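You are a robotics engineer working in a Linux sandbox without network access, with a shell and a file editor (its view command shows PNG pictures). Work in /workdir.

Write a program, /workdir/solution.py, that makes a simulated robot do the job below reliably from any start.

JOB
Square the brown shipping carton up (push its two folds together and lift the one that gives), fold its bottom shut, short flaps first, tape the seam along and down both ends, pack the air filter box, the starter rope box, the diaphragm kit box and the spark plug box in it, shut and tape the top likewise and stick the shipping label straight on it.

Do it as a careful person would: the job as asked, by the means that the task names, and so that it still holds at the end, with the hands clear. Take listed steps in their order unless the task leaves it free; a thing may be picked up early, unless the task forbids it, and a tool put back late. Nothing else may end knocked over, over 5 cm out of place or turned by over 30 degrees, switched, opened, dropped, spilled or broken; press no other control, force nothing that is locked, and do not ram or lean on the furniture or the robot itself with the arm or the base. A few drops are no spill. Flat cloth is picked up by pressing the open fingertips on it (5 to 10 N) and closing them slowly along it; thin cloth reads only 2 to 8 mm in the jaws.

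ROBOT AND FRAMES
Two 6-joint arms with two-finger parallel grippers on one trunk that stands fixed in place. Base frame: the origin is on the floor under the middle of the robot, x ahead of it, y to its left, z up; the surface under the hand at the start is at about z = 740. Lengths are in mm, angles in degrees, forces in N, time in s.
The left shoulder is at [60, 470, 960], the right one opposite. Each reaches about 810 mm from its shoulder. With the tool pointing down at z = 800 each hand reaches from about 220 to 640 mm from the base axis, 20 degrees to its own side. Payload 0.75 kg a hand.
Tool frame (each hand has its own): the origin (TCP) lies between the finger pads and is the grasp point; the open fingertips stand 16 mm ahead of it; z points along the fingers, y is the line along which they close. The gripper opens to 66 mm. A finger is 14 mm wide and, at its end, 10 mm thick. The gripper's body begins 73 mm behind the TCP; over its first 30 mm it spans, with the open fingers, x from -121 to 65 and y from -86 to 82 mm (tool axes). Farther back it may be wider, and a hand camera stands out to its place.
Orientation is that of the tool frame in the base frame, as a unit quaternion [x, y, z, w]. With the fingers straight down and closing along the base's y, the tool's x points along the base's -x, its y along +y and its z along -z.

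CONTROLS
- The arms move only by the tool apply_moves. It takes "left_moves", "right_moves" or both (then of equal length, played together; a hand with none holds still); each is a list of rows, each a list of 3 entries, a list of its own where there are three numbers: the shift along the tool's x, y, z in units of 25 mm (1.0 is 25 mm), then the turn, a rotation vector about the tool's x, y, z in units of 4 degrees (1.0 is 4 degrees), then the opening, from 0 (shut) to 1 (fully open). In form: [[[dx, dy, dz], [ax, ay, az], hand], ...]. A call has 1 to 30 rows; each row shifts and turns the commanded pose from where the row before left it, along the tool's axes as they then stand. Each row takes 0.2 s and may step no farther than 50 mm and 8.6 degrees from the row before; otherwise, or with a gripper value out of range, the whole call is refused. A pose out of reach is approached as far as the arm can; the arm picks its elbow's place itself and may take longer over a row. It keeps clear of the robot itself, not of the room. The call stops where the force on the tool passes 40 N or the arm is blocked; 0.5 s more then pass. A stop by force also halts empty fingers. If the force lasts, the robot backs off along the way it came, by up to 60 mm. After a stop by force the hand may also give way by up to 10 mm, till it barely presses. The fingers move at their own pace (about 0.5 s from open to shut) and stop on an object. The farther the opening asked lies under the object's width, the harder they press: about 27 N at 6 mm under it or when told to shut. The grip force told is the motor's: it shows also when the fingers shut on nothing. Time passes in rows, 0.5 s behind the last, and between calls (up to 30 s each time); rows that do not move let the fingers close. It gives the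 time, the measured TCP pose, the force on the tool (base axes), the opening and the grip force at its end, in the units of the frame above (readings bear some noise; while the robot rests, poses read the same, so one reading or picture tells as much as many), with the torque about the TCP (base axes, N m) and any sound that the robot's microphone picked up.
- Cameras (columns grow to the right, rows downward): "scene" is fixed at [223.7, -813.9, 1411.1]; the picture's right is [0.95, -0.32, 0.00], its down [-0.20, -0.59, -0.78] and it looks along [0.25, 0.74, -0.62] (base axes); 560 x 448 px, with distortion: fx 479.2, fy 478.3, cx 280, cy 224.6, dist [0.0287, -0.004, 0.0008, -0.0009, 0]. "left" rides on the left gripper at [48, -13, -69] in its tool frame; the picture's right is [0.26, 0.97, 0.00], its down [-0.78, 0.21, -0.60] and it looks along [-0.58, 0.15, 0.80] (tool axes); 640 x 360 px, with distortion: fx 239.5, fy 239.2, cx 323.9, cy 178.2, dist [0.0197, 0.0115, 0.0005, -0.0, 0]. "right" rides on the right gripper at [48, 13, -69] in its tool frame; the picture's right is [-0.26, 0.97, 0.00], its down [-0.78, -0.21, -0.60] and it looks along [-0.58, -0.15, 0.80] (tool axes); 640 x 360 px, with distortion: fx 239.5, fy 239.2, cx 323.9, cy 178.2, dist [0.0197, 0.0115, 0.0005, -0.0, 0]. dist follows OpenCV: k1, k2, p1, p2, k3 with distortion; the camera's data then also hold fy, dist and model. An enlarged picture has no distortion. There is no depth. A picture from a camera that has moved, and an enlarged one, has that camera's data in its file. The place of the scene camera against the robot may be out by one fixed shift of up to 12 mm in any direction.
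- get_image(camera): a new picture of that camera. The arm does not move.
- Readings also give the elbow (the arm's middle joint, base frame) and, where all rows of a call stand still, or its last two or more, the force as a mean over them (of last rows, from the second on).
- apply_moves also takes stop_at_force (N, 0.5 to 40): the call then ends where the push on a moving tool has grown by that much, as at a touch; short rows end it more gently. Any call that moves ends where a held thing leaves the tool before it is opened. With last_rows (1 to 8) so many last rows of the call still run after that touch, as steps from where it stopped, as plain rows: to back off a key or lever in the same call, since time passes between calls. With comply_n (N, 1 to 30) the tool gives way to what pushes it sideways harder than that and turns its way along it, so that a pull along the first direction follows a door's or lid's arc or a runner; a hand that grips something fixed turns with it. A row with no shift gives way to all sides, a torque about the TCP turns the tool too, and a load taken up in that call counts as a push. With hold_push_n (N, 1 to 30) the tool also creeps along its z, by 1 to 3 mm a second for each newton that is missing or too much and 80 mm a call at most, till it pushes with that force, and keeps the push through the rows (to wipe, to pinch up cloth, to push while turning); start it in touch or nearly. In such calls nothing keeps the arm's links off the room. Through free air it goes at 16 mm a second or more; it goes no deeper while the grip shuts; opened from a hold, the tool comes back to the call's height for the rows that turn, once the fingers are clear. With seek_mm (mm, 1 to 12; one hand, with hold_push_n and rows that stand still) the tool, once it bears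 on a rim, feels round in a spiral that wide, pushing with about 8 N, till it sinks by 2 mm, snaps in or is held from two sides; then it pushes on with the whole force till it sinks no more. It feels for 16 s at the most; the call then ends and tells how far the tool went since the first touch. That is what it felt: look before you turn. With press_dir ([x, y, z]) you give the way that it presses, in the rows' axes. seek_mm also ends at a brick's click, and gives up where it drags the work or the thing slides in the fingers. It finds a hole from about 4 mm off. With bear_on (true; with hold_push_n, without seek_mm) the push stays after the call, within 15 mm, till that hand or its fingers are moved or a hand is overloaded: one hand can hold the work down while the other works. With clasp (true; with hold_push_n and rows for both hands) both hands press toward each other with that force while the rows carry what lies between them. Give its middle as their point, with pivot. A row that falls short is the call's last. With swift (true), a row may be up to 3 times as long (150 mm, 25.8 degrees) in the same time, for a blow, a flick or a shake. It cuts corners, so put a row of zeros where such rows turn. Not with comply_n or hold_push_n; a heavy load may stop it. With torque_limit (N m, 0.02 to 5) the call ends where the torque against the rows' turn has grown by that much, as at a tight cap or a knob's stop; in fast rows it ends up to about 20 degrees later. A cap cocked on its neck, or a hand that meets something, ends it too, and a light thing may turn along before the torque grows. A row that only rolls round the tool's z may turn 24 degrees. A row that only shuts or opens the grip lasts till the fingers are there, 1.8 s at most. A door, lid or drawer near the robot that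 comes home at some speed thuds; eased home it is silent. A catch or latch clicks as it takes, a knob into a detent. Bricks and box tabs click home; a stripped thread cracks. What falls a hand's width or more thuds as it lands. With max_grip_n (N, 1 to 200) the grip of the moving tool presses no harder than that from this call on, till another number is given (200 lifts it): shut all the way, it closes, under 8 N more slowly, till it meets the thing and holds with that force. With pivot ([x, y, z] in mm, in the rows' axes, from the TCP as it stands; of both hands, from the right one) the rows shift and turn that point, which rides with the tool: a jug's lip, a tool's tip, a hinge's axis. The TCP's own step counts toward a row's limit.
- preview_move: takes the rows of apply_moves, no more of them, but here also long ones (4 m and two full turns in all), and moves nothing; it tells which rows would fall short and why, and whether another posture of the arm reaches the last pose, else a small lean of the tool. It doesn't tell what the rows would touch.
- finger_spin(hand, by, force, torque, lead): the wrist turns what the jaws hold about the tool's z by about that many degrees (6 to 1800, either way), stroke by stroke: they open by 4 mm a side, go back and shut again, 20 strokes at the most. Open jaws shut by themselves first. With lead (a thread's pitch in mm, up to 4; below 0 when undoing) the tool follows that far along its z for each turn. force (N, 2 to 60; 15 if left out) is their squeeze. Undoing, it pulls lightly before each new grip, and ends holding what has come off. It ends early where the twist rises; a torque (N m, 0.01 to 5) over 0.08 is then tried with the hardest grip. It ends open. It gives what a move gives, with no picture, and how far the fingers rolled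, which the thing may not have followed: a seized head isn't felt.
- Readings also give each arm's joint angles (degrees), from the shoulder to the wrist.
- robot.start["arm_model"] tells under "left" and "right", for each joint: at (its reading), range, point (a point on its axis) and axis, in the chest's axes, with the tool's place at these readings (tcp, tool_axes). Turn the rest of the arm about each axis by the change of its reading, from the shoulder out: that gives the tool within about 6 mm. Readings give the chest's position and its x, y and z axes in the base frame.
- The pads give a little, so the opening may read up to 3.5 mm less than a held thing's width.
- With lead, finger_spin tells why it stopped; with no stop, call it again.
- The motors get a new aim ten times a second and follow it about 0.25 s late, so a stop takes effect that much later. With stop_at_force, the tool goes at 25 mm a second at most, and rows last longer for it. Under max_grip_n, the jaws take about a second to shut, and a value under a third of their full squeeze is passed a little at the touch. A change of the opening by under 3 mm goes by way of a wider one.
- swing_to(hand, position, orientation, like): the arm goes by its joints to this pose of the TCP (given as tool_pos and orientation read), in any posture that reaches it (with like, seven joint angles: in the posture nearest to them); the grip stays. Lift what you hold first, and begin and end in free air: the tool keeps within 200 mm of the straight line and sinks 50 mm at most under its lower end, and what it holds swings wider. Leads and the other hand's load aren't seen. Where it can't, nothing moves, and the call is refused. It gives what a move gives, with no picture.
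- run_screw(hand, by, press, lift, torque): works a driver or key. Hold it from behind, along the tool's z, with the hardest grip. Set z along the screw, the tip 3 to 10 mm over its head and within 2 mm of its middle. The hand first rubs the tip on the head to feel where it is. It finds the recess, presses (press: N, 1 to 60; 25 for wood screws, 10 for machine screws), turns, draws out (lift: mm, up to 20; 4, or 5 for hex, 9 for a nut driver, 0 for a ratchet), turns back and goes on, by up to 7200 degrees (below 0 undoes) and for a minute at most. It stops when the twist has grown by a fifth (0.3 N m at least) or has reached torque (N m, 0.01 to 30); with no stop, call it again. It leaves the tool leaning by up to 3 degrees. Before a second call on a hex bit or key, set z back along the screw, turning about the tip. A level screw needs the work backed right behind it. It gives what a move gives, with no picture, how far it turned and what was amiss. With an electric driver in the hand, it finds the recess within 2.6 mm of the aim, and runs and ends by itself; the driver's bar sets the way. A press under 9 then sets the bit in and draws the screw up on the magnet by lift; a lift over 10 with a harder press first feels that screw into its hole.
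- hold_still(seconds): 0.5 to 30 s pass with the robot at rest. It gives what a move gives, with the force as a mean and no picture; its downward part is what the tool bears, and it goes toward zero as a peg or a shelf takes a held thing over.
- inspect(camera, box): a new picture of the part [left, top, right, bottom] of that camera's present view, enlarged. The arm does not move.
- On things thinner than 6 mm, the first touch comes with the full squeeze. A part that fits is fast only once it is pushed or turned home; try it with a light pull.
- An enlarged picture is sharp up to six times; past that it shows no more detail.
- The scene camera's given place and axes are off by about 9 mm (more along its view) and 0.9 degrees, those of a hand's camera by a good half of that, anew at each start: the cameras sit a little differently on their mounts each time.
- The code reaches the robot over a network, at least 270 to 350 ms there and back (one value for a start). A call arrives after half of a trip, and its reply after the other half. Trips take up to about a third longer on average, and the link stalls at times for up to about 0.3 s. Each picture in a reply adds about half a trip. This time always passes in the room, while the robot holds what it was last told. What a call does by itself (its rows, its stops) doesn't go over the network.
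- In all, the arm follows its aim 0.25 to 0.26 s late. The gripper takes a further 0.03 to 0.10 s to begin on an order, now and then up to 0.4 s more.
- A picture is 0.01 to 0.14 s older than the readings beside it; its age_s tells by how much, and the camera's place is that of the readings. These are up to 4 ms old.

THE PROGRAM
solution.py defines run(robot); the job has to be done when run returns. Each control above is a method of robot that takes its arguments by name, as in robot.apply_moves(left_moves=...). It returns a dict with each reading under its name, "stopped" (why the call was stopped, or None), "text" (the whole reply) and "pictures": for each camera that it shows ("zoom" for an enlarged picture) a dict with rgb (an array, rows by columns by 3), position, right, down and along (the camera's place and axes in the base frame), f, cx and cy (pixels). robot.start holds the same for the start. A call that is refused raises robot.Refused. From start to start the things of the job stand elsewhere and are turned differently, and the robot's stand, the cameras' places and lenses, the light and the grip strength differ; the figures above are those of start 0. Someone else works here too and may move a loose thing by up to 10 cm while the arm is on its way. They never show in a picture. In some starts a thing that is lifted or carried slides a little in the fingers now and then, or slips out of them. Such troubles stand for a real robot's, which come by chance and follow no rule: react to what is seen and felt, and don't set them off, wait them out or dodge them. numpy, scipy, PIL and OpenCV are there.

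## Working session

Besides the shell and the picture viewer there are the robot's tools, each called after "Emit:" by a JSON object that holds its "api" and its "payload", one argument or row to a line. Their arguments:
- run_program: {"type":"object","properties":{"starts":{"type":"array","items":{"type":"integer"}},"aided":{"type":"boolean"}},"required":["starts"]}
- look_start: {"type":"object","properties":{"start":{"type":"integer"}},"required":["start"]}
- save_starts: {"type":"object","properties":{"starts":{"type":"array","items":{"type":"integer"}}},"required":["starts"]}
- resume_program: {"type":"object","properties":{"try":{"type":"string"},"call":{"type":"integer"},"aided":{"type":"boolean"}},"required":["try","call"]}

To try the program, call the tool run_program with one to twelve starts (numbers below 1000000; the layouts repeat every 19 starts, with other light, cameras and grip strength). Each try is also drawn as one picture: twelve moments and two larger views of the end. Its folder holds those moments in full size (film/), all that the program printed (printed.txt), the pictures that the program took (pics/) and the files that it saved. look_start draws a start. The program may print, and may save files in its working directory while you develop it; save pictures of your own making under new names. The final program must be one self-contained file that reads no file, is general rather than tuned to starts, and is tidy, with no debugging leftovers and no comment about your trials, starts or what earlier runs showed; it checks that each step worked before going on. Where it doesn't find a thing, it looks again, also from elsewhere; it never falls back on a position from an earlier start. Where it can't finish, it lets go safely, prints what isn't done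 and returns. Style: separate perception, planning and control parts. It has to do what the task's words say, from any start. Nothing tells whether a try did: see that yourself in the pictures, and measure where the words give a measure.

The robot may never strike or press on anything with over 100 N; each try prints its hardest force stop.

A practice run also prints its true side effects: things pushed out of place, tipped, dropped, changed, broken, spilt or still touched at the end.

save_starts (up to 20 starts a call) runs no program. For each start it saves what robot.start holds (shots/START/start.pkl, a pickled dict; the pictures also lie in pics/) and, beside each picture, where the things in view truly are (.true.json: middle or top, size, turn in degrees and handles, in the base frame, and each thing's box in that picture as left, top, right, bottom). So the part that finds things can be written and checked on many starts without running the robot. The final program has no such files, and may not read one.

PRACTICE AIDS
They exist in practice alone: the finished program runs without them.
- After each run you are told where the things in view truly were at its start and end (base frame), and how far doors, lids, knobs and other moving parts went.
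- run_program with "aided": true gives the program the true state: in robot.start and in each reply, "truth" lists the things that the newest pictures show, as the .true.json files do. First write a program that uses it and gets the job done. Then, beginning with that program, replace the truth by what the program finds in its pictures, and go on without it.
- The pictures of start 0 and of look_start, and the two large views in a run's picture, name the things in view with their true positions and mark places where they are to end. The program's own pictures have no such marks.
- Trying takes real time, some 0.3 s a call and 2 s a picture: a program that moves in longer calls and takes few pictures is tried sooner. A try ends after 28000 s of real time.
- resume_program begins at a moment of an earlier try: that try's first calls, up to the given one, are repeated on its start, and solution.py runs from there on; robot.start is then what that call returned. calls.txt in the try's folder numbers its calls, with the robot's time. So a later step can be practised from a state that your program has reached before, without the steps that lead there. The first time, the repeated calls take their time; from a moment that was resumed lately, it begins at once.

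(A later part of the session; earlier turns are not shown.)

```bash
cd /workdir; sed -n 300,562p src/f_job.py
```

```text
            return
        self.see_carton(("right",))
        at, end = self.carton.standing, PILE_END[name]

        def over(half):
            drop = at @ packing_pose(half, end, self.piles[end])
            return Pose((*drop.pos[:2], at.pos[2] + 150 + half[2]), drop.rot)

        def choose(box):
            there = arm.solve(over(box[1]), UPRIGHT_WRIST, room=-90)
            return min(box_grips(arm, box, self.space(name)), key=lambda pair: np.abs(pair[1] - there).sum(), default=None)

        if not self.take_box(name, choose):
            self.park_box(name)
            if not self.take_box(name, choose):
                raise Failure(f"the {name} cannot be taken upright")
        half = self.box_in_hand[1]
        if self.piles[end] + 2 * half[2] > SHORT_HINGE - CARD:
            end = -end
        drop = at @ packing_pose(half, end, self.piles[end])
        self.go("left", over(half))
        self.expect_carton("right")
        rig.move(left=[drop.shifted(45 * UP)])
        rig.settle("left")
        rig.move(left=[drop], step=10)
        self.let_box_go(FULL_OPENING)
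        self.piles[end] += 2 * half[2] + 2
        rig.move(left=[over(half).shifted(-15 * UP)])
        if not (box_in_carton(rig.look("left"), name, self.carton) or self.is_packed(name)):
            self.lose_box(name, half)
            raise Failure(f"the {name} is not in the carton")

    def is_packed(self, name):
        view = self.look_at("left", self.carton.pose.pos, 300, 80)
        return bool(view) and box_in_carton(view, name, self.carton)

    def lose_box(self, name, half):
        """Notes that a box has fallen from the left hand, so that it is looked for under it."""
        self.boxes[name] = on_table(*self.rig.left.pose.pos[:2], z=TABLE + half[2]), half
        self.tumbled.add(name)
        self.box_in_hand, self.rig.left.load = None, ()

    # ---- Squaring up ----

    def slide_flat(self, place):
        """Both open hands press on the flat carton and slide it to that place."""
        rig, press = self.rig, -SLIDE_FORCE * UP
        holds = {hand: plan_sliding(rig.arms[hand], (self.flat, place), self.space("flat")) for hand in HANDS}
        starts, ends = ({hand: flat @ holds[hand] for hand in HANDS} for flat in (self.flat, place))
        for hand in HANDS:
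            self.go(hand, starts[hand].shifted(45 * UP), BRACE_OPENING)
        rig.settle(*HANDS)
        pull = 0.4 * SLIDE_FORCE * unit(place.pos - self.flat.pos + 1e-6 * UP)
        rig.move(**{hand: [starts[hand], (starts[hand], press), (starts[hand], press + pull), (ends[hand], press + pull), ends[hand],
                           ends[hand].shifted(45 * UP)] for hand in HANDS}, step=8, turn=2)
        self.flat = place

    def place_flat(self):
        """Gets the flat carton to where there is room to raise it."""
        for tries_left in (2, 1, 0):
            self.see_flat()
            space = self.space("flat")
            if self.flat.pos[0] > 355 and raising_room(self.rig.arms, self.flat, space) > (10 if tries_left == 2 else 4):
                return
            place = plan_raising(self.rig.arms, self.flat, space)
            if place is None or not tries_left:
                raise Failure("there is no room to raise the carton")
            self.slide_flat(place)

    def press_folds(self, front, *stages, step=20.0, lean=26.0):
        """Moves both hands on the lying carton. A stage is its corner angle, the force between the
        folds, the downward force of the left and of the right hand, and how far both stand back."""
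        stations = {"left": [], "right": []}
        for corner, squeeze, left_down, right_down, back in stages:
            across = squeeze * front.rot @ unit((HALF_LENGTH + HALF_WIDTH * cosd(corner), 0, HALF_WIDTH * sind(corner)))
            stations["left"].append((front @ bracing(corner, back), across * (1, 1, 0) - left_down * UP))
            stations["right"].append((front @ raising(corner, back, lean), -across - right_down * UP))
        self.rig.left.contact = LOWER_TIP if stages[0][0] <= 55 else UPPER_TIP
        self.rig.move(**stations, step=step)
        return np.linalg.norm(self.rig.left.touch - self.rig.right.touch)

    def reach_folds(self, front, corner, back):
        self.go("left", (front @ bracing(corner, back)).shifted(50 * UP), BRACE_OPENING)
        self.go("right", (front @ raising(corner, back)).shifted(50 * UP), 0)
        self.rig.settle(*HANDS)

    def lift_fold(self, lean, force):
        """Pushes the two folds together and lifts the right one. True if the carton has begun to open."""
        front = self.flat
        self.reach_folds(front, 0, 6)
        if any(gone_from(self.rig.look(hand), [front @ FLAT_FACE]) for hand in HANDS):
            return False
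        self.press_folds(front, (0, 0, 0, 0, 6), (0, 0, 3, 7, 6), (0, 0, 3, 7, 6), lean=lean, step=12)
        span = self.press_folds(front, *((0, part * force, 3, 3, 0) for part in (0.25, 0.5, 0.75, 1, 1)), lean=lean)
        change = self.press_folds(front, (0, force, 3, 0, 0), (12, force, 4, 0, 0), (16, 14, 5, 0, 0), (20, 14, 5, 0, 0), lean=lean, step=7) - span
        if -18 < change < -4.5:
            self.flat, self.carton = None, Carton.lying(front, 20)
            return True
        self.press_folds(front, (20, 4, 2, 0, 0), (6, 0, 0, 0, 12), lean=lean, step=7)
        self.rig.left.contact = TIP * UP
        self.rig.move(**{hand: [arm.goal.shifted(60 * UP)] for hand, arm in self.rig.arms.items()}, partly=True)
        return False

    def bend_past_square(self):
        """With both hands on the carton, raises it so far past square that it springs back to square."""
        def stage(corner):
            return (corner, np.interp(corner, (20, 32, 44, 56, 100, 135), (12, 8, 5, 4, 5, 7)), np.interp(corner, (20, 32, 44, 56), (5, 4, 2, 0)),
                    np.interp(corner, (105, 120, 135), (0, 4, 8)), 0)

        front, first, last, reached = self.carton.front, self.carton.corner, self.overbend - 10, 0
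        for _, part in itertools.groupby(np.linspace(first, last, int(last - first) // 4 + 1)[1:], key=lambda corner: corner <= 55):
            self.press_folds(front, *map(stage, part))
        for _ in range(5):
            before, reached = reached, corner_past_square(self.rig.right.touch[2] - TABLE)
            if reached > self.overbend - 1 or reached < before + 0.5:
                break
            last += np.clip(0.8 * (self.overbend - reached), 2, 4)
            self.press_folds(front, stage(last))
        self.carton = Carton.lying(front, 86)
        self.press_folds(front, *[(corner, 0, 0, stage(corner)[3] / 2, 0) for corner in np.linspace(last, 95, 14)])
        self.rig.move(left=[front @ bracing(95, 15)], right=[front @ raising(95, 45)], step=3)
        self.rig.left.contact = TIP * UP
        self.see_carton(shear=15)

    def square_up(self):
        if self.carton:
            self.guesses = [Carton.lying(self.carton.front, corner) for corner in (2, 20, 40, 60, 86)]
            self.see_carton(shear=15)
            if self.carton.corner < 10:
                self.flat, self.carton = self.carton.front, None
        if self.flat:
            for lean, force in ((26, 16), (32, 18), (22, 20)):
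                self.place_flat()
                if self.lift_fold(lean, force):
                    break
            else:
                raise Failure("the carton's fold does not lift")
            self.bend_past_square()
        for _ in range(3):
            front, corner = self.carton.front, self.carton.corner
            if corner >= SQUARE:
                return
            self.overbend = MOST_OVERBEND
            self.reach_folds(front, corner, 20)
            self.press_folds(front, (corner, 0, 0, 0, 20), (corner, 0, 0, 0, 0), step=8)
            self.bend_past_square()
        if self.carton.corner < SQUARE - 5:
            raise Failure("the carton springs back")

    # ---- Carrying the carton ----

    def carry(self, x, y, yaw, roll):
        """Clasps the carton by its end walls and sets it down at that place, rolled so. False if the arms cannot."""
        rig, carton = self.rig, self.carton
        goal = Carton.resting(x, y, yaw, roll, carton.flaps)
        path = carry_path(carton, goal.pose)
        plans = {hand: plan_clasp(rig.arms[hand], carton, path, self.space("carton")) for hand in HANDS}
        if None in plans.values():
            return False

        def stations(poses, back=0.0, force=0.0):
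            return {hand: [(pose @ hold.shifted(-back * SIDE[hand] * X), SIDE[hand] * force * pose.rot[:, 0]) for pose in poses]
                    for hand, (hold, _) in plans.items()}

        for hand, (_, posture) in plans.items():
            self.go(hand, posture, CLASP_OPENING)
        rig.settle(*HANDS)
        self.expect_carton(*HANDS)
        rig.move(**stations([carton.pose], 2), step=10)
        rig.move(**stations([carton.pose] * 2, 0, CLASP_FORCE))
        self.carton, self.guesses = carton.moved(goal.pose), [carton]
        rig.move(**stations(path, 0, CLASP_FORCE))
        rig.move(**stations([goal.pose], 2))
        rig.move(**stations([goal.pose], 30), step=10)
        self.see_carton()
        return True

    def bring(self, x, y, yaw, roll):
        """Carries the carton to that place, if need be by way of one that is easy for both arms."""
        if not (self.carry(x, y, yaw, roll) or self.carry(*EASY_SPOT, self.carton.roll) and self.carry(x, y, yaw, roll)):
            raise Failure("the hands cannot carry the carton to its place")

    def bring_to_seal(self, roll):
        """Stands the carton where both arms reach for shutting and taping it."""
        spot = planned(plan_sealing(self.rig.arms, roll, self.carton.flaps, self.space("carton")), "stand the carton for taping")
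        aim = vec(*spot)
        for _ in range(4):
            at = self.carton.standing
            if abs(self.carton.roll) == roll and all(can_seal(self.rig.arms, at @ drift) for drift in SEALING_DRIFTS):
                return
            self.bring(*aim, roll)
            aim -= 0.6 * np.clip(vec(*self.carton.pose.pos[:2], self.carton.pose.yaw) - spot, -12, 12)
        raise Failure("the carton does not come to stand where it can be taped")

    def turn_upright(self):
        """Turns the carton over in two quarter turns, and ends where it is packed."""
        self.see_carton()
        if abs(self.carton.roll) == 180:
            self.bring(*TURNING_SPOT, -90)
        self.bring(*PACKING_SPOT, 0)

    # ---- Flaps ----

    def shut_short_flaps(self):
        """Both hands fold the short flaps; the left one stays and holds them."""
        rig, at = self.rig, self.carton.standing
        self.go("left", at @ folding_left(-18).shifted(35 * UP), FULL_OPENING)
        self.go("right", at @ folding_right(-18).shifted(35 * UP), 0)
        rig.settle(*HANDS)
        self.expect_carton("left")
        angles = range(-18, 103, 10)
        rig.move(left=[at @ folding_left(a) for a in angles], right=[at @ folding_right(a) for a in angles], step=12)
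        rig.move(left=[at @ holding_short(18)], step=5)
        rig.move(right=[at @ folding_right(102).shifted(by) for by in (vec(20, 0, 20), vec(110, 0, 70))], step=15)
        self.carton.set_upper(left=100.0, right=100.0)

    def shut_long_flaps(self, holding):
        """The right hand folds the near flap. The left one, if it is holding the short flaps, leaves them,
        folds the far flap, and stays and holds both."""
        rig, at = self.rig, self.carton.standing

        def stroke(folding, out, first, force):
            pushes = [(a, min(1, (a - first) / 15) * (-out * cosd(a - 10) - UP * sind(a - 10))) for a in np.linspace(first, 90, 14)]
            return [(at @ folding(a), FOLD_FORCE * at.rot @ way) for a, way in pushes] + [(at @ folding(90), -force * UP)]

        first = min(self.carton.upper_angle("near"), 0) - 18
        self.go("right", at @ folding_near(first).shifted(-25 * Y), FULL_OPENING, vec(70, 30, 70, -39, 70, 0))
        rig.move(right=stroke(folding_near, -Y, first, 12), step=12)
        self.carton.set_upper(left=90.0, right=90.0, near=90.0)
        first = min(self.carton.upper_angle("far"), 0) - 18
        behind = [at @ folding_far(first).shifted(vec(-40, 10, height)) for height in (60, 0)]
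        if holding:
            rig.move(left=[at @ holding_short(-20), at @ holding_short(-70).shifted(-40 * X), at @ holding_short(-100).shifted(-90 * X)], step=15)
        else:
            self.go("left", behind[0])
        rig.move(left=behind, openings={"left": STRADDLE})
        rig.move(left=stroke(folding_far, Y, first, HOLD_FORCE), step=12)
        self.carton.set_upper(far=90.0)
        rig.move(right=[at @ folding_near(90).shifted(by) for by in (vec(0, -10, 10), vec(0, -50, 60))], step=15)

    def spread_long_flaps(self):
        """Bends both long flaps outward, so that a hand can reach into the carton."""
        rig, at = self.rig, self.carton.standing
        for hand in HANDS:
            self.go(hand, at @ spreading(hand, 15).shifted(50 * UP), 0)
        rig.settle(*HANDS)
        angles = [*range(15, -91, -10), -80, -60, -40]
        rig.move(**{hand: [at @ spreading(hand, a) for a in angles] for hand in HANDS}, step=12)
        rig.move(**{hand: [at @ spreading(hand, -15).shifted(50 * UP)] for hand in HANDS})
        self.carton.set_upper(near=-35.0, far=-35.0)

    # ---- The tape gun ----

    def hold_gun(self, hold):
        arm = self.rig.right
        arm.contact, arm.load, arm.weight = hold @ ROLLER, hold @ gun_points(), (hold @ GUN_MASS_CENTRE, GUN_WEIGHT)
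        self.gun, self.gun_in_hand = None, hold

    def forget_gun(self, place):
        arm = self.rig.right
        arm.contact, arm.load, arm.weight = TIP * UP, (), None
        self.gun, self.gun_in_hand = place, None
```

```bash
cd /workdir; sed -n 1,340p src/e_plan.py
```

```text
# ======================================================================================
# Planning: free space and routes
# ======================================================================================

def tip_at(point, axes):
    """The tool pose whose fingertips' middle is at that point."""
    return Pose(point, axes).advanced(-TIP)


def leaning(way, lean, x):
    """Tool axes that point down and lean by so much toward that level way."""
    return axes_from(way * sind(lean) - UP * cosd(lean), x=x)


def gripper_points(opening):
    """Points on the gripper's outside, in tool axes, the fingertips' eight first."""
    fingers = np.stack([finger_points(opening, side) for side in (1, -1)], 1).reshape(-1, 3)
    rail = [(x, y, z) for x in (-23, 23) for y in (-84, -42, 0, 42, 84) for z in (-73, -98)]
    cameras = ([(68, y, z) for y in (-30, 0, 30) for z in (-66, -95)] +
               [(x, y, z) for x in (-70, -121) for y in (-22, 22) for z in (-100, -145)])
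    return np.concatenate([fingers, rail, cameras])


def arm_balls(hand, q, opening, load=()):
    """Balls that stand for the arm, its gripper and the points (in tool axes) of what it holds."""
    elbow, wrist, tool = arm_points(hand, q)
    points = tool @ np.concatenate([gripper_points(opening), np.reshape(load, (-1, 3))])
    links = np.concatenate([np.linspace(tool @ vec(0, 0, -115), wrist, 4), np.linspace(wrist, elbow, 9)[1:],
                            np.linspace(elbow, shoulder(hand), 8)[1:]])
    return np.concatenate([points, links]), np.r_[np.zeros(len(points)), np.full(len(links), 40.0)]


def trunk_room(arm, q):
    """How far the hand is from where the robot, going by its readings, stops it near its plate and its arms' stands."""
    points, radii = (part[:-13] for part in arm_balls(arm.hand, q - arm.calibration.joint_zero, FULL_OPENING))
    x, y, z = points.T
    over = np.array([(x - 177, z - 828), (np.hypot(x - 60, np.abs(y) - 470) - 101, z - 906)])
    return (np.linalg.norm(np.maximum(over, 0), axis=1) + np.minimum(over.max(1), 0) - 0.85 * radii).min() - 12


class Space:
    """What the arms must keep clear of: the table, blocks (each a pose and half sizes) and each other."""

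    def __init__(self, blocks, arms=()):
        self.middles = np.array([pose.pos for pose, _ in blocks]).reshape(-1, 1, 3)
        self.axes = np.array([pose.rot for pose, _ in blocks]).reshape(-1, 3, 3)
        self.halves = np.array([half for _, half in blocks]).reshape(-1, 1, 3)
        self.arms = {arm.hand: arm_balls(arm.hand, arm.aim, arm.opening, arm.load) for arm in arms}

    def distances(self, points):
        """Each point's distance from each block."""
        over = np.abs((points - self.middles) @ self.axes) - self.halves
        return np.linalg.norm(np.maximum(over, 0), axis=2) + np.minimum(over.max(2), 0)

    def off(self, points):
        """Each point's distance from the nearest block."""
        return self.distances(points).min(0, initial=500.0)

    def lets_pass(self, before, after, margin):
        """Whether points that have moved keep the margin from each block, or at least what they had of it."""
        return (self.distances(after).min(1) > np.minimum(self.distances(before).min(1) - 2, margin)).all()

    def clearance(self, arm, q, opening=None, table=True):
        """The arm's least distance from anything."""
        points, radii = arm_balls(arm.hand, q, arm.opening if opening is None else opening, arm.load)
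        least = (np.minimum(self.off(points), points[:, 2] - TABLE if table else np.inf) - radii).min()
        for hand, (others, other_radii) in self.arms.items():
            if hand != arm.hand:
                least = min(least, (cdist(points, others) - radii[:, None] - other_radii).min() - 25)
        return min(least, trunk_room(arm, q))


def lifted(arm, q, by):
    """The posture with the tool straight over its place, by so much or as far as it goes."""
    for _ in range(int(by // 30)):
        higher = arm.solve(arm.pose_at(q).shifted(30 * UP), q)
        if higher is None or np.abs(higher - q).max() > 20:
            break
        q = higher
    return q


# What is kept clear of before the table has been seen: all that is low, and all that is far.
UNSEEN = [(Pose((600, 0, TABLE)), vec(400, 900, 85)), (Pose((880, 0, TABLE)), vec(190, 900, 270))]


def rest_posture(hand):
    return inverse(hand, Pose((340, 480 * SIDE[hand], 1040), POINTING_DOWN))


def route(arm, goal, space, margin=30.0, opening=None):
    """A joint track to the goal posture that keeps the margin, or the most of it that its ends allow."""
    def clearance(q):
        return space.clearance(arm, q, opening)

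    def track_via(*stations):
        stations = [arm.aim, *stations, goal]
        return [q for a, b in zip(stations, stations[1:]) if np.abs(a - b).max() > 0.01 for q in joint_line(arm.hand, a, b)]

    def candidates():
        rest = rest_posture(arm.hand)
        yield ()
        for first, last in ((60, 60), (0, 120), (120, 0), (120, 120), (210, 210)):
            yield lifted(arm, arm.aim, first), lifted(arm, goal, last)
        for first, last in ((60, 60), (150, 150)):
            yield lifted(arm, arm.aim, first), rest, lifted(arm, goal, last)
        for first, last in ((60, 60), (150, 150), (240, 150)):
            ends = lifted(arm, arm.aim, first), lifted(arm, goal, last)
            yield ends[0], *(np.r_[rest[:3], end[3:]] for end in ends), ends[1]
        dice = np.random.default_rng(0)
        for spread in np.linspace(8, 45, 70):
            ends = lifted(arm, arm.aim, dice.choice((0, 60, 150))), lifted(arm, goal, dice.choice((0, 60, 150)))
            middle = np.mean(ends, axis=0) + spread * (dice.normal(size=6) * (0.6, 0.6, 0.6, 1, 1, 1) - (0, 0.7, 0, 0, 0, 0))
            if joint_room(middle) > 6 and middle[2] > 60 and arm_points(arm.hand, middle)[1][0] > 170:
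                yield ends[0], middle, ends[1]

    ends = [(arm.pose_at(q), clearance(q)) for q in (arm.aim, goal)]

    def shortfall(q, before):
        if q[SHOULDER] < before[SHOULDER] and arm.strain(before) > MOST_STRAIN:
            return margin
        tool = arm.pose_at(q)
        return min(margin, *(room - 3 + 0.2 * np.dot(tool.gap(end), (1, 2)) for end, room in ends)) - clearance(q)

    best, least = None, 0.6 * margin
    for stations in candidates():
        track, worst = track_via(*stations) or [goal], 0.0
        for before, q in zip([arm.aim] + track, track):
            worst = max(worst, shortfall(q, before))
            if worst >= least:
                break
        if worst < least:
            best, least = track, worst
        if least <= 0:
            break
    return best


# ======================================================================================
# Planning: where to look from
# ======================================================================================

def camera_mount(hand):
    s = SIDE[hand]
    return Pose((48, -13 * s, -70), axes_from((-0.574, 0.154 * s, 0.804), x=(0.259 * s, 0.966, 0)))


def looking_at(hand, target, distance, azimuth, dip, roll=0.0, high=0.0):
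    """The tool pose whose camera sees the target from that far, looking that way and so far down.

    With no roll the fingers point below the line of sight; at 180 they point above it.
    The target shows so many degrees over the picture's middle, where the fingertips end.
    """
    along = rot_z(azimuth) @ rot_y(dip) @ X
    axes = axes_from(along, x=rot_z(azimuth) @ Y) @ rot_z(roll) @ rot_x(-high)
    return Pose(target - distance * along, axes) @ camera_mount(hand).inv()


# Distance, azimuth against the line from the shoulder, dip and roll of the calibration pictures.
CALIBRATION_VIEWS = ((340, -60, 55, -120), (340, 0, 45, -60), (340, 60, 45, -90), (340, 10, 70, 0),
                     (340, 60, 45, 60), (400, 60, 45, 150), (340, 0, 45, 90))


def calibration_postures(arm, middle):
    """Postures of varied joint angles from which the hand's camera sees the flat carton."""
    s, toward = SIDE[arm.hand], middle - shoulder(arm.hand)
    found = []
    for distance, azimuth, dip, roll in CALIBRATION_VIEWS:
        for nearer in range(0, 200, 20):
            target = middle - nearer * unit(toward * (1, 1, 0))
            pose = looking_at(arm.hand, target, distance, bearing(toward) - s * azimuth, dip, -s * roll)
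            q = inverse(arm.hand, pose, room=6)
            if q is not None and q[4] > 12 and abs(q[3]) < 110:
                found.append(q)
                break
    return found


# Dip, turn and share of the wished distance for one look after another.
VIEWPOINTS = ((62, 0, 1.0), (52, 35, 1.15), (52, -35, 1.15), (75, 0, 1.35))


def viewpoints(arm, target, distance, azimuth, dip, space, high=12.0):
    """Free postures from which the camera sees the target, the nearest to the wished one first."""
    found = []
    for turn, tilt, roll in itertools.product((0, -15, 15, -30, 30), (0, 12, -12), range(-90, 91, 30)):
        q = arm.solve(looking_at(arm.hand, target, distance, azimuth + turn, min(dip + tilt, 89), roll, high), UPRIGHT_WRIST, room=5)
        if q is not None and abs(q[3]) < 125:
            found.append((abs(turn) + abs(tilt) + 0.15 * abs(roll) + 0.05 * np.abs(q - arm.aim).sum() + max(0, 20 - q[4]), q))
    return (q for _, q in sorted(found, key=lambda pair: pair[0]) if space.clearance(arm, q, FULL_OPENING) > 30)


# ======================================================================================
# Planning: raising the flat carton. Poses are in its axes.
# ======================================================================================

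BRACE_OPENING, FOLD_LANE = 45.0, -15.0
OVERBEND, MOST_OVERBEND, SQUARE = 131, 135, 85
LOWER_TIP, UPPER_TIP = vec(0, BRACE_OPENING / 2, TIP), vec(0, -BRACE_OPENING / 2 - 6, TIP)
FLAT_BLOCK = Pose((FLAT_MIDDLE, 0, FLAT_TOP / 2)), vec(FLAT_RIGHT - FLAT_MIDDLE, FLAT_HALF_WIDTH, FLAT_TOP / 2)
FLAT_FACE = corners(vec(FLAT_RIGHT - FLAT_MIDDLE - 4, FLAT_HALF_WIDTH - 4, 0))[::2] + (FLAT_MIDDLE, 0, 10)


def flat_level(x):
    return np.interp(x, (FLAT_LEFT, 40), (2 * CARD, FLAT_TOP))


def sliding(hand, y):
    """The open hand presses on its end of the flat carton, so far off its middle."""
    x = -65 if hand == "left" else 205
    return tip_at(vec(x, y, flat_level(x) + 1), leaning(SIDE[hand] * X, 25, -SIDE[hand] * X))


def plan_sliding(arm, flats, space):
    """The hold nearest to the middle with which the hand has room on the flat carton at all these places."""
    def room(hold):
        track = [arm.solve((flat @ hold).shifted(height * UP), UPRIGHT_WRIST) for flat in flats for height in (0, 45)]
        return min(-500 if q is None else space.clearance(arm, q, BRACE_OPENING, table=False) for q in track)

    return max((sliding(arm.hand, y) for y in (0, 22, -22, 44, 66, 88)), key=lambda hold: min(room(hold), 20))


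def on_end_wall(side, corner, radius, off):
    """A point so far up the left (-1) or right (1) wall, and so far outside it."""
    return vec(side * (HALF_LENGTH + off * sind(corner)) + radius * cosd(corner), FOLD_LANE,
               CARD + radius * sind(corner) - side * off * cosd(corner))


def bracing(corner, back=0.0):
    """The open left hand stops the left fold with its lower finger, and later the left wall with the upper."""
    axes = leaning(X, np.interp(corner, (0, 16, 55, 120), (22, 26, 55, 60)), -Y)
    if corner <= 55:
        return Pose((-112 - back, FOLD_LANE, np.interp(corner, (16, 55), (3, 8))), axes) @ Pose(-LOWER_TIP)
    radius, slack = np.interp(corner, (55, 115, 125, 135, 146), (58, 62, 69, 82, 108)), np.interp(corner, (124, 146), (0, 9))
    return Pose(on_end_wall(-1, corner, radius, CARD + slack + back), axes) @ Pose(-UPPER_TIP)


def raising(corner, back=0.0, lean=26.0):
    """The shut right hand pushes on the right fold and lifts it."""
    point = on_end_wall(1, corner, np.interp(corner, (20, 50), (152, 138)), np.interp(corner, (0, 20, 50, 90, 120), (2, 4, 7, 5.5, 4.5)))
    return tip_at(point + back * X, leaning(-X, np.interp(corner, (16, 70), (lean, 70)), X))


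def corner_past_square(height):
    """The corner angle past square at which the raising hand's fingertips are so high over the table."""
    angles = np.arange(160.0, 99.0, -5.0)
    return np.interp(height, [(raising(angle) @ (TIP * UP))[2] for angle in angles], angles)


def raising_room(arms, flat, space):
    """The least room that the carton and the arms have when it is raised there; below 0 if it cannot be."""
    cartons = [Carton.lying(flat, corner) for corner in (0, 10, 20, 30, 45, 90)]
    room = space.off(np.concatenate([carton.rim() for carton in cartons])).min()
    corners_passed = (0, 16, 32, 48, 64, 80, 96, 112, OVERBEND)
    for hand, pose, opening in (("right", raising, 0), ("left", bracing, BRACE_OPENING)):
        if room < 0:
            break
        path = [flat @ pose(0, 15)] + [flat @ pose(corner) for corner in corners_passed]
        track = arms[hand].trace(line(path[0], *path, step=60, turn=12), arms[hand].solve(path[0], UPRIGHT_WRIST, -90), room=6)
        if track is None or min(q[ELBOW] for q in track) < 45:
            return -1.0
        room = min(room, 2 * track_room(track), *(space.clearance(arms[hand], q, opening, table=False) for q in track))
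    return room


def plan_raising(arms, flat, space):
    """The place nearest to the flat carton's own where there is room to raise it, or the one with the most."""
    shifts = itertools.product(range(-120, 151, 15), range(-120, 181, 15), range(-49, 50, 7))
    shifts = [(dx, dy, turn) for dx, dy, turn in shifts if 365 <= flat.pos[0] + dx <= 470 and -110 <= flat.pos[1] + dy <= 150
              and (turn == 0 or abs(flat.yaw + turn + 92) < 18)]
    best, most, rim = None, 5.0, Carton.lying(Pose(), 0).rim()
    for dx, dy, turn in sorted(shifts, key=lambda shift: np.linalg.norm(np.multiply(shift, (1, 1, 4))))[:500]:
        place = on_table(flat.pos[0] + dx, flat.pos[1] + dy, flat.yaw + turn)
        passes = all(space.lets_pass(flat @ rim, flat.toward(place, part) @ rim, 4) for part in (0.25, 0.5, 0.75))
        room = raising_room(arms, place, space) if passes else -1
        if room > (12 if dx == dy == turn == 0 else 20):
            return place
        if room > most:
            best, most = place, room
    return best


# ======================================================================================
# Planning: carrying the carton between both hands
# ======================================================================================

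CLASP_OPENING = 40.0
EASY_SPOT, TURNING_SPOT, PACKING_SPOT = (400, 20, -85), (410, 30, -90), (395, 75, -90)


def carry_path(carton, goal):
    """Poses that lift the carton just clear of the table, take it over to the goal and set it down."""
    shape = carton.moved(Pose()).points()
    way = [carton.pose] + line(carton.pose, goal, step=20)
    rise = max(TABLE + 14 - (pose @ shape)[:, 2].min() + pose.pos[2] for pose in way)
    start, end = (Pose((*pose.pos[:2], rise), pose.rot) for pose in (carton.pose, goal))
    return line(carton.pose, start, end, goal.shifted(8 * UP), step=20) + line(goal.shifted(8 * UP), goal, step=4)


def clasp_pose(hand, carton, middle, around, pitch):
    """The tool pose, in the carton's axes, with both fingertips on the end wall about that (y, z).

    The wrist stands out from the carton's long axis toward "around" (0 is along y, 90 along z).
    """
    inward, out = SIDE[hand] * X, vec(0, cosd(around), sind(around))
    point = vec(-middle[0] * cosd(carton.corner), *middle) - inward * (HALF_OUTSIDE[0] + 4 * sind(pitch))
    return tip_at(point, axes_from(inward * cosd(pitch) - out * sind(pitch), x=-out))


def track_room(track):
    """How far a joint track keeps from the ends of the ranges and from a straight wrist."""
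    bend = np.array([q[4] for q in track])
    return min(2 * min(map(joint_room, track)), (bend * np.sign(bend[0])).min())


def plan_clasp(arm, carton, path, space):
    """The hold, in the carton's axes, with which the arm best follows the carton's path.

    Gives it with the posture to begin in, or None.
    """
    up = unit((carton.pose.rot[2] + path[-1].rot[2])[1:])
    middle = np.clip(45 * up, (-34, -12), (34, 12))
    panels, back = Space(list(carton.moved(Pose()).panels().values())), -30 * SIDE[arm.hand] * X
    best, most = None, 3.0
    holds = [*itertools.product(range(-180, 180, 15), (30, 45, 15, 0), (0,)), *itertools.product((0, -15, 15), (45, 52), (16,))]
    for turn, pitch, higher in holds:
        if higher and most > 12:
            break
        hold = clasp_pose(arm.hand, carton, middle + higher * up, bearing(up) + turn, pitch)
        if panels.off(hold @ gripper_points(CLASP_OPENING)[8:]).min() < 6:
            continue
        poses = [carton.pose @ hold.shifted(back)] + [pose @ hold for pose in [carton.pose] + path[::2]] + [path[-1] @ hold.shifted(back)]
        for start in postures(arm.hand, poses[0]):
            track = arm.trace(poses, start)
            room = min(track_room(track), 28 - 0.02 * np.abs(track[0] - arm.aim).sum()) if track else 0
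            if room > most:
                room = min(room, *(space.clearance(arm, q, CLASP_OPENING) for q in track))
            if room > most:
```

```bash
cd /workdir; cat src/d_control.py
```

```text
# ======================================================================================
# Control
# ======================================================================================

# The joints' stiffness (N m a degree), their friction (degrees), and the sag and added friction
# (degrees) that come with each metre of the arm's overhang.
STIFFNESS = vec(1.3, 4.6, 4.8, 0.65, 1.5, 0.15)
FRICTION = vec(0.17, 0.12, 0.34, 0.2, 0.22, 0.19)
SAG, LOAD_FRICTION = vec(0, 1.22, 0.85, 2.72, 1.35, 0), vec(0, 0.77, 0.24, 0, 0, 0)
SHOULDER, ELBOW, WRIST = 1, 2, 4
ARM_WEIGHT, SHOULDER_TORQUE, MOST_STRAIN = 10.5, 15.0, 0.975
ROW_STEP, ROW_TURN, ROWS_PER_CALL = 49.0, 8.4, 30


class Stopped(Failure):
    """The robot ended a move early."""


class Arm:
    """One arm: takes true poses and turns them into rows for the robot."""

    def __init__(self, hand, start):
        self.hand, self.calibration = hand, Calibration(hand)
        self.update(start)
        self.ordered = self.read          # the pose that the robot has been told
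        self.aim = self.joints.copy()     # the true joint angles that are wanted
        self.lean = np.zeros(6)           # the share of each joint's friction that the order makes up for
        self.trim = np.zeros(6)           # what the order adds for sag that the model misses
        self.contact = TIP * UP           # the point, in tool axes, with which it pushes
        self.push = np.zeros(3)           # the force with which it pushes there
        self.weight = None                # a held thing's centre of mass in tool axes, and its weight
        self.load = ()                    # points on the held thing, in tool axes
        self.opening = min(self.width, FULL_OPENING)

    def update(self, reply):
        def value(name):
            return reply[f"{self.hand}_{name}"]

        self.read = Pose(value("tool_pos"), Rotation.from_quat(value("orientation")).as_matrix())
        self.joints = np.delete(np.array(value("joint angles"), float), 2)
        self.force = np.array(reply.get(f"{self.hand}_mean force", value("contact_force")), float)
        self.width = float(value("width"))

    def set_calibration(self, calibration):
        self.aim = self.aim + calibration.joint_zero - self.calibration.joint_zero
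        self.calibration = calibration

    def pose_at(self, q):
        return forward(self.hand, q).shifted(self.calibration.base_shift)

    @property
    def pose(self):
        """Where the tool truly is."""
        return self.calibration.tool(self.read, self.joints)

    @property
    def touch(self):
        """Where the point with which it pushes truly is."""
        return self.pose @ self.contact

    @property
    def goal(self):
        """Where the tool is wanted."""
        return self.pose_at(self.aim)

    def solve(self, pose, near=None, room=1.5):
        """True joint angles for a true pose, or None."""
        near = self.aim if near is None else near
        found = [q for q in postures(self.hand, pose.shifted(-self.calibration.base_shift))
                 if joint_room(q - self.calibration.joint_zero) >= room]
        return min(found, key=lambda q: np.abs(q - near)[3:].sum(), default=None)

    def trace(self, path, near=None, room=1.5, partly=False):
        """Joint angles along a path of poses. Where a pose is out of reach or the wrist would flip,
        it gives None, or with partly it stays at the last pose that it reaches."""
        track = [self.aim if near is None else near]
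        for pose in path:
            q = self.solve(pose, track[-1], room)
            if q is None or np.abs(q - track[-1]).max() > 70:
                return (track + track[-1:] * len(path))[1:len(path) + 1] if partly else None
            track.append(q)
        return track[1:]

    def burden(self, q):
        """For each joint, the arm's own overhang (m) and the torque that a held thing asks."""
        elbow, wrist, tool = arm_points(self.hand, q)
        overhang = sum(joint_torques(self.hand, q, point, weight * UP) * (np.arange(6) < count)
                       for point, weight, count in ((elbow, 0.8, 2), (wrist, 1.0, 3), (tool.pos, 0.7, 6)))
        middle, weight = self.weight or (np.zeros(3), 0.0)
        return overhang, joint_torques(self.hand, q, tool @ middle, weight * UP)

    def strain(self, q):
        """The torque that the shoulder bears, as a part of the most that it can lift."""
        overhang, held = self.burden(q)
        return -(ARM_WEIGHT * overhang[SHOULDER] + held[SHOULDER]) / SHOULDER_TORQUE

    def order_for(self, q, last):
        """The pose to order so that the joints, with their sag and friction, go from last to q."""
        self.lean = np.where(np.abs(q - last) > 0.1, np.sign(q - last), self.lean)
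        self.aim = q
        overhang, held = self.burden(q)
        motors = q - self.calibration.joint_zero + self.trim + SAG * overhang
        motors += self.lean * (FRICTION + LOAD_FRICTION * np.abs(overhang))
        motors += (held + joint_torques(self.hand, q, forward(self.hand, q) @ self.contact, self.push)) / STIFFNESS
        return forward(self.hand, np.clip(motors, JOINT_RANGE[:, 0] + 0.3, JOINT_RANGE[:, 1] - 0.3))

    def rows_needed(self, start, goal):
        """A strained shoulder and a nearly straight elbow can only move slowly."""
        return max((start[SHOULDER] - goal[SHOULDER]) / (1.0 if self.strain(start) > 0.9 else 6.0),
                   abs(goal[ELBOW] - start[ELBOW]) / np.interp(start[ELBOW], (40, 90), (2.5, 9.0)))

    def row_to(self, pose):
        step = self.ordered.inv() @ pose
        self.ordered = pose
        return [(step.pos / 25).tolist(), (rotvec_of(step.rot) / 4).tolist(), float(np.clip(self.opening / FULL_OPENING, 0, 1))]

    @property
    def stand(self):
        """The true joint angles."""
        q = self.solve(self.pose, self.joints, room=-30)
        return self.joints + self.calibration.joint_zero if q is None else q


class Rig:
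    """Both arms, the cameras and the microphone."""

    def __init__(self, robot):
        self.robot = robot
        self.arms = {hand: Arm(hand, robot.start) for hand in HANDS}
        self.left, self.right = self.arms["left"], self.arms["right"]
        self.reply, self.sounds = robot.start, []

    def take(self, reply):
        self.reply = reply
        for arm in self.arms.values():
            arm.update(reply)
        for sounds in re.findall(r"^heard: (.*)$", reply["text"], re.MULTILINE):
            self.sounds += re.findall(r"\w+", sounds)
        return reply

    def play(self, tracks, openings=None, pushes=None, **options):
        """Runs joint tracks together, each with its pushes; all three go by hand.

        A stop also slackens the other arm, so that is told its order again. After a stop by
        force of an arm that is stretched out, where friction reads as force, it goes on.
        """
        for hand, opening in (openings or {}).items():
            self.arms[hand].opening = opening
        count = max(len(track) for track in tracks.values())
        stations = [{self.arms[hand]: (track[min(k, len(track) - 1)], pushes[hand][k] if pushes else np.zeros(3))
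                     for hand, track in tracks.items()} for k in range(count)]
        for _ in range(4):
            stopped, reached = self.send(stations, options)
            if not stopped:
                return
            stations = stations[reached:]
            for arm in self.arms.values():
                if arm.hand not in tracks:
                    self.send([{arm: (arm.aim, arm.push)}], {})
            if "passed its limit" not in stopped or all(arm.aim[ELBOW] > 80 for arm in stations[0]):
                break
        raise Stopped(stopped)

    def send(self, stations, options):
        """Sends the rows for the stations. Gives the reason of a stop, or None, and the station it was bound for."""
        arms = list(stations[0])
        orders, bound_for = {arm: [arm.ordered] for arm in arms}, [0]
        last = {arm: arm.aim if arm.push.any() else arm.stand for arm in arms}
        for k, station in enumerate(stations):
            ends, parts = {}, 1
            for arm, (q, push) in station.items():
                slow, arm.push = arm.rows_needed(arm.aim, q), push
                ends[arm] = arm.order_for(q, last[arm])
                last[arm] = np.where(np.abs(q - last[arm]) > 0.1, q, last[arm])
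                parts = max(parts, int(max(slow, *np.divide(orders[arm][-1].gap(ends[arm]), (ROW_STEP, ROW_TURN)))) + 1)
            bound_for += [k] * parts
            for arm in arms:
                orders[arm] += [orders[arm][-1].toward(ends[arm], part / parts) for part in range(1, parts + 1)]
        for first in range(0, len(bound_for) - 1, ROWS_PER_CALL):
            moves = {f"{arm.hand}_moves": [arm.row_to(pose) for pose in orders[arm][first + 1:first + 1 + ROWS_PER_CALL]]
                     for arm in arms}
            reply = self.take(self.robot.apply_moves(**moves, **options))
            stopped = reply["stopped"] or next((f"{key}: {reply[key]}" for key in reply if "out of reach" in key), None)
            if stopped:
                row = re.search(r"row (\d+)", stopped)
                k = min(first + (int(row.group(1)) if row else ROWS_PER_CALL), len(bound_for) - 1)
                for arm in self.arms.values():
                    arm.ordered = arm.read if "measured one" in stopped else orders[arm][k] if arm in arms else arm.ordered
                for arm in arms:
                    arm.aim, arm.push = arm.stand, np.zeros(3)
                return stopped, bound_for[k]
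        return None, len(stations)

    def swing(self, hand, q):
        """A short move by the joints, through free air. It tells the order outright, where rows only tell changes.

        The robot refuses some poses, so it offers others near it.
        """
        arm, nudges = self.arms[hand], (np.zeros(6), vec(0, 0, -3, 0, 0, 0), vec(2, 0, 0, 9, 0, -9), vec(-2, -2, 0, -9, 0, 9))
        for goal in (q + size * nudge for size in (1, 2) for nudge in nudges):
            order = arm.order_for(goal, arm.stand)
            with contextlib.suppress(self.robot.Refused):
                reply = self.take(self.robot.swing_to(hand=hand, position=order.pos.tolist(), like=np.insert(goal, 2, 0).tolist(),
                                                      orientation=Rotation.from_matrix(order.rot).as_quat().tolist()))
                arm.ordered = order
                if reply["stopped"]:
                    arm.ordered, arm.aim = arm.read, arm.stand
                    raise Stopped(reply["stopped"])
                return
        arm.aim = arm.stand
        self.play({hand: [q]})

    def travel(self, hand, track, opening=None):
        """Runs a joint track through free air. Rows cannot steer a nearly straight wrist, so it swings across there."""
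        openings = None if opening is None else {hand: opening}
        stretches = [(straight, list(part)) for straight, part in itertools.groupby(track, key=lambda q: abs(q[WRIST]) < 13)]
        for k, (straight, part) in enumerate(stretches):
            if not straight:
                self.play({hand: part}, openings)
            else:
                for q in part[5:-2:6] + [stretches[k + 1][1][0] if k + 1 < len(stretches) else part[-1]]:
                    self.swing(hand, q)
        if stretches[-1][0]:
            self.play({hand: track[-1:]}, openings)

    def move(self, step=20.0, turn=6.0, openings=None, partly=False, **stations):
        """Moves the named hands together along straight lines through their stations.

        A station is a pose, or a pose and the force with which the hand pushes there.
        """
        keys = {hand: [(self.arms[hand].goal, self.arms[hand].push)] +
                [key if isinstance(key, tuple) else (key, np.zeros(3)) for key in stations[hand]] for hand in stations}
        paths, pushes = {hand: [] for hand in keys}, {hand: [] for hand in keys}
        for k in range(1, len(next(iter(keys.values())))):
            count = max(len(line(keys[hand][k - 1][0], keys[hand][k][0], step=step, turn=turn)) for hand in keys)
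            for hand in keys:
                (start, before), (end, after) = keys[hand][k - 1:k + 1]
                paths[hand] += [start.toward(end, part / count) for part in range(1, count + 1)]
                pushes[hand] += list(np.linspace(before, after, count + 1)[1:])
        tracks = {hand: self.arms[hand].trace(path, partly=partly) for hand, path in paths.items()}
        for hand, track in tracks.items():
            if track is None:
                raise Failure(f"the {hand} hand cannot reach along its way to {paths[hand][-1].pos.round()}")
        self.play(tracks, openings, pushes)

    def grip(self, hand, opening, rows=4, **options):
        """Opens or shuts the fingers and gives their opening."""
        arm = self.arms[hand]
        self.play({hand: [arm.aim] * rows}, {hand: opening}, {hand: [arm.push] * rows}, **options)
        return arm.width

    def settle(self, *hands, within=1.5, tries=3):
        """In free air, trims the orders till the tools are where they are wanted."""
        for _ in range(tries):
            off = [self.arms[h] for h in hands if max(np.divide(self.arms[h].pose.gap(self.arms[h].goal), (1, 0.5))) > within]
            if not off:
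                return
            for arm in off:
                arm.trim = arm.trim + 0.6 * np.clip(arm.aim - arm.stand, -3, 3)
            self.play({arm.hand: [arm.aim] for arm in off})

    def wait(self, seconds):
        self.take(self.robot.hold_still(seconds=seconds))

    def look(self, hand):
        """A new picture of the hand's camera, with its calibrated pose."""
        view, arm = View(self.robot.get_image(camera=hand)["pictures"][hand]), self.arms[hand]
        view.hand, view.read, view.joints, view.tool, view.opening = hand, arm.read, arm.joints, arm.pose, arm.width
        view.pose = arm.calibration.camera(view.told, arm.read, arm.joints)
        return view
```

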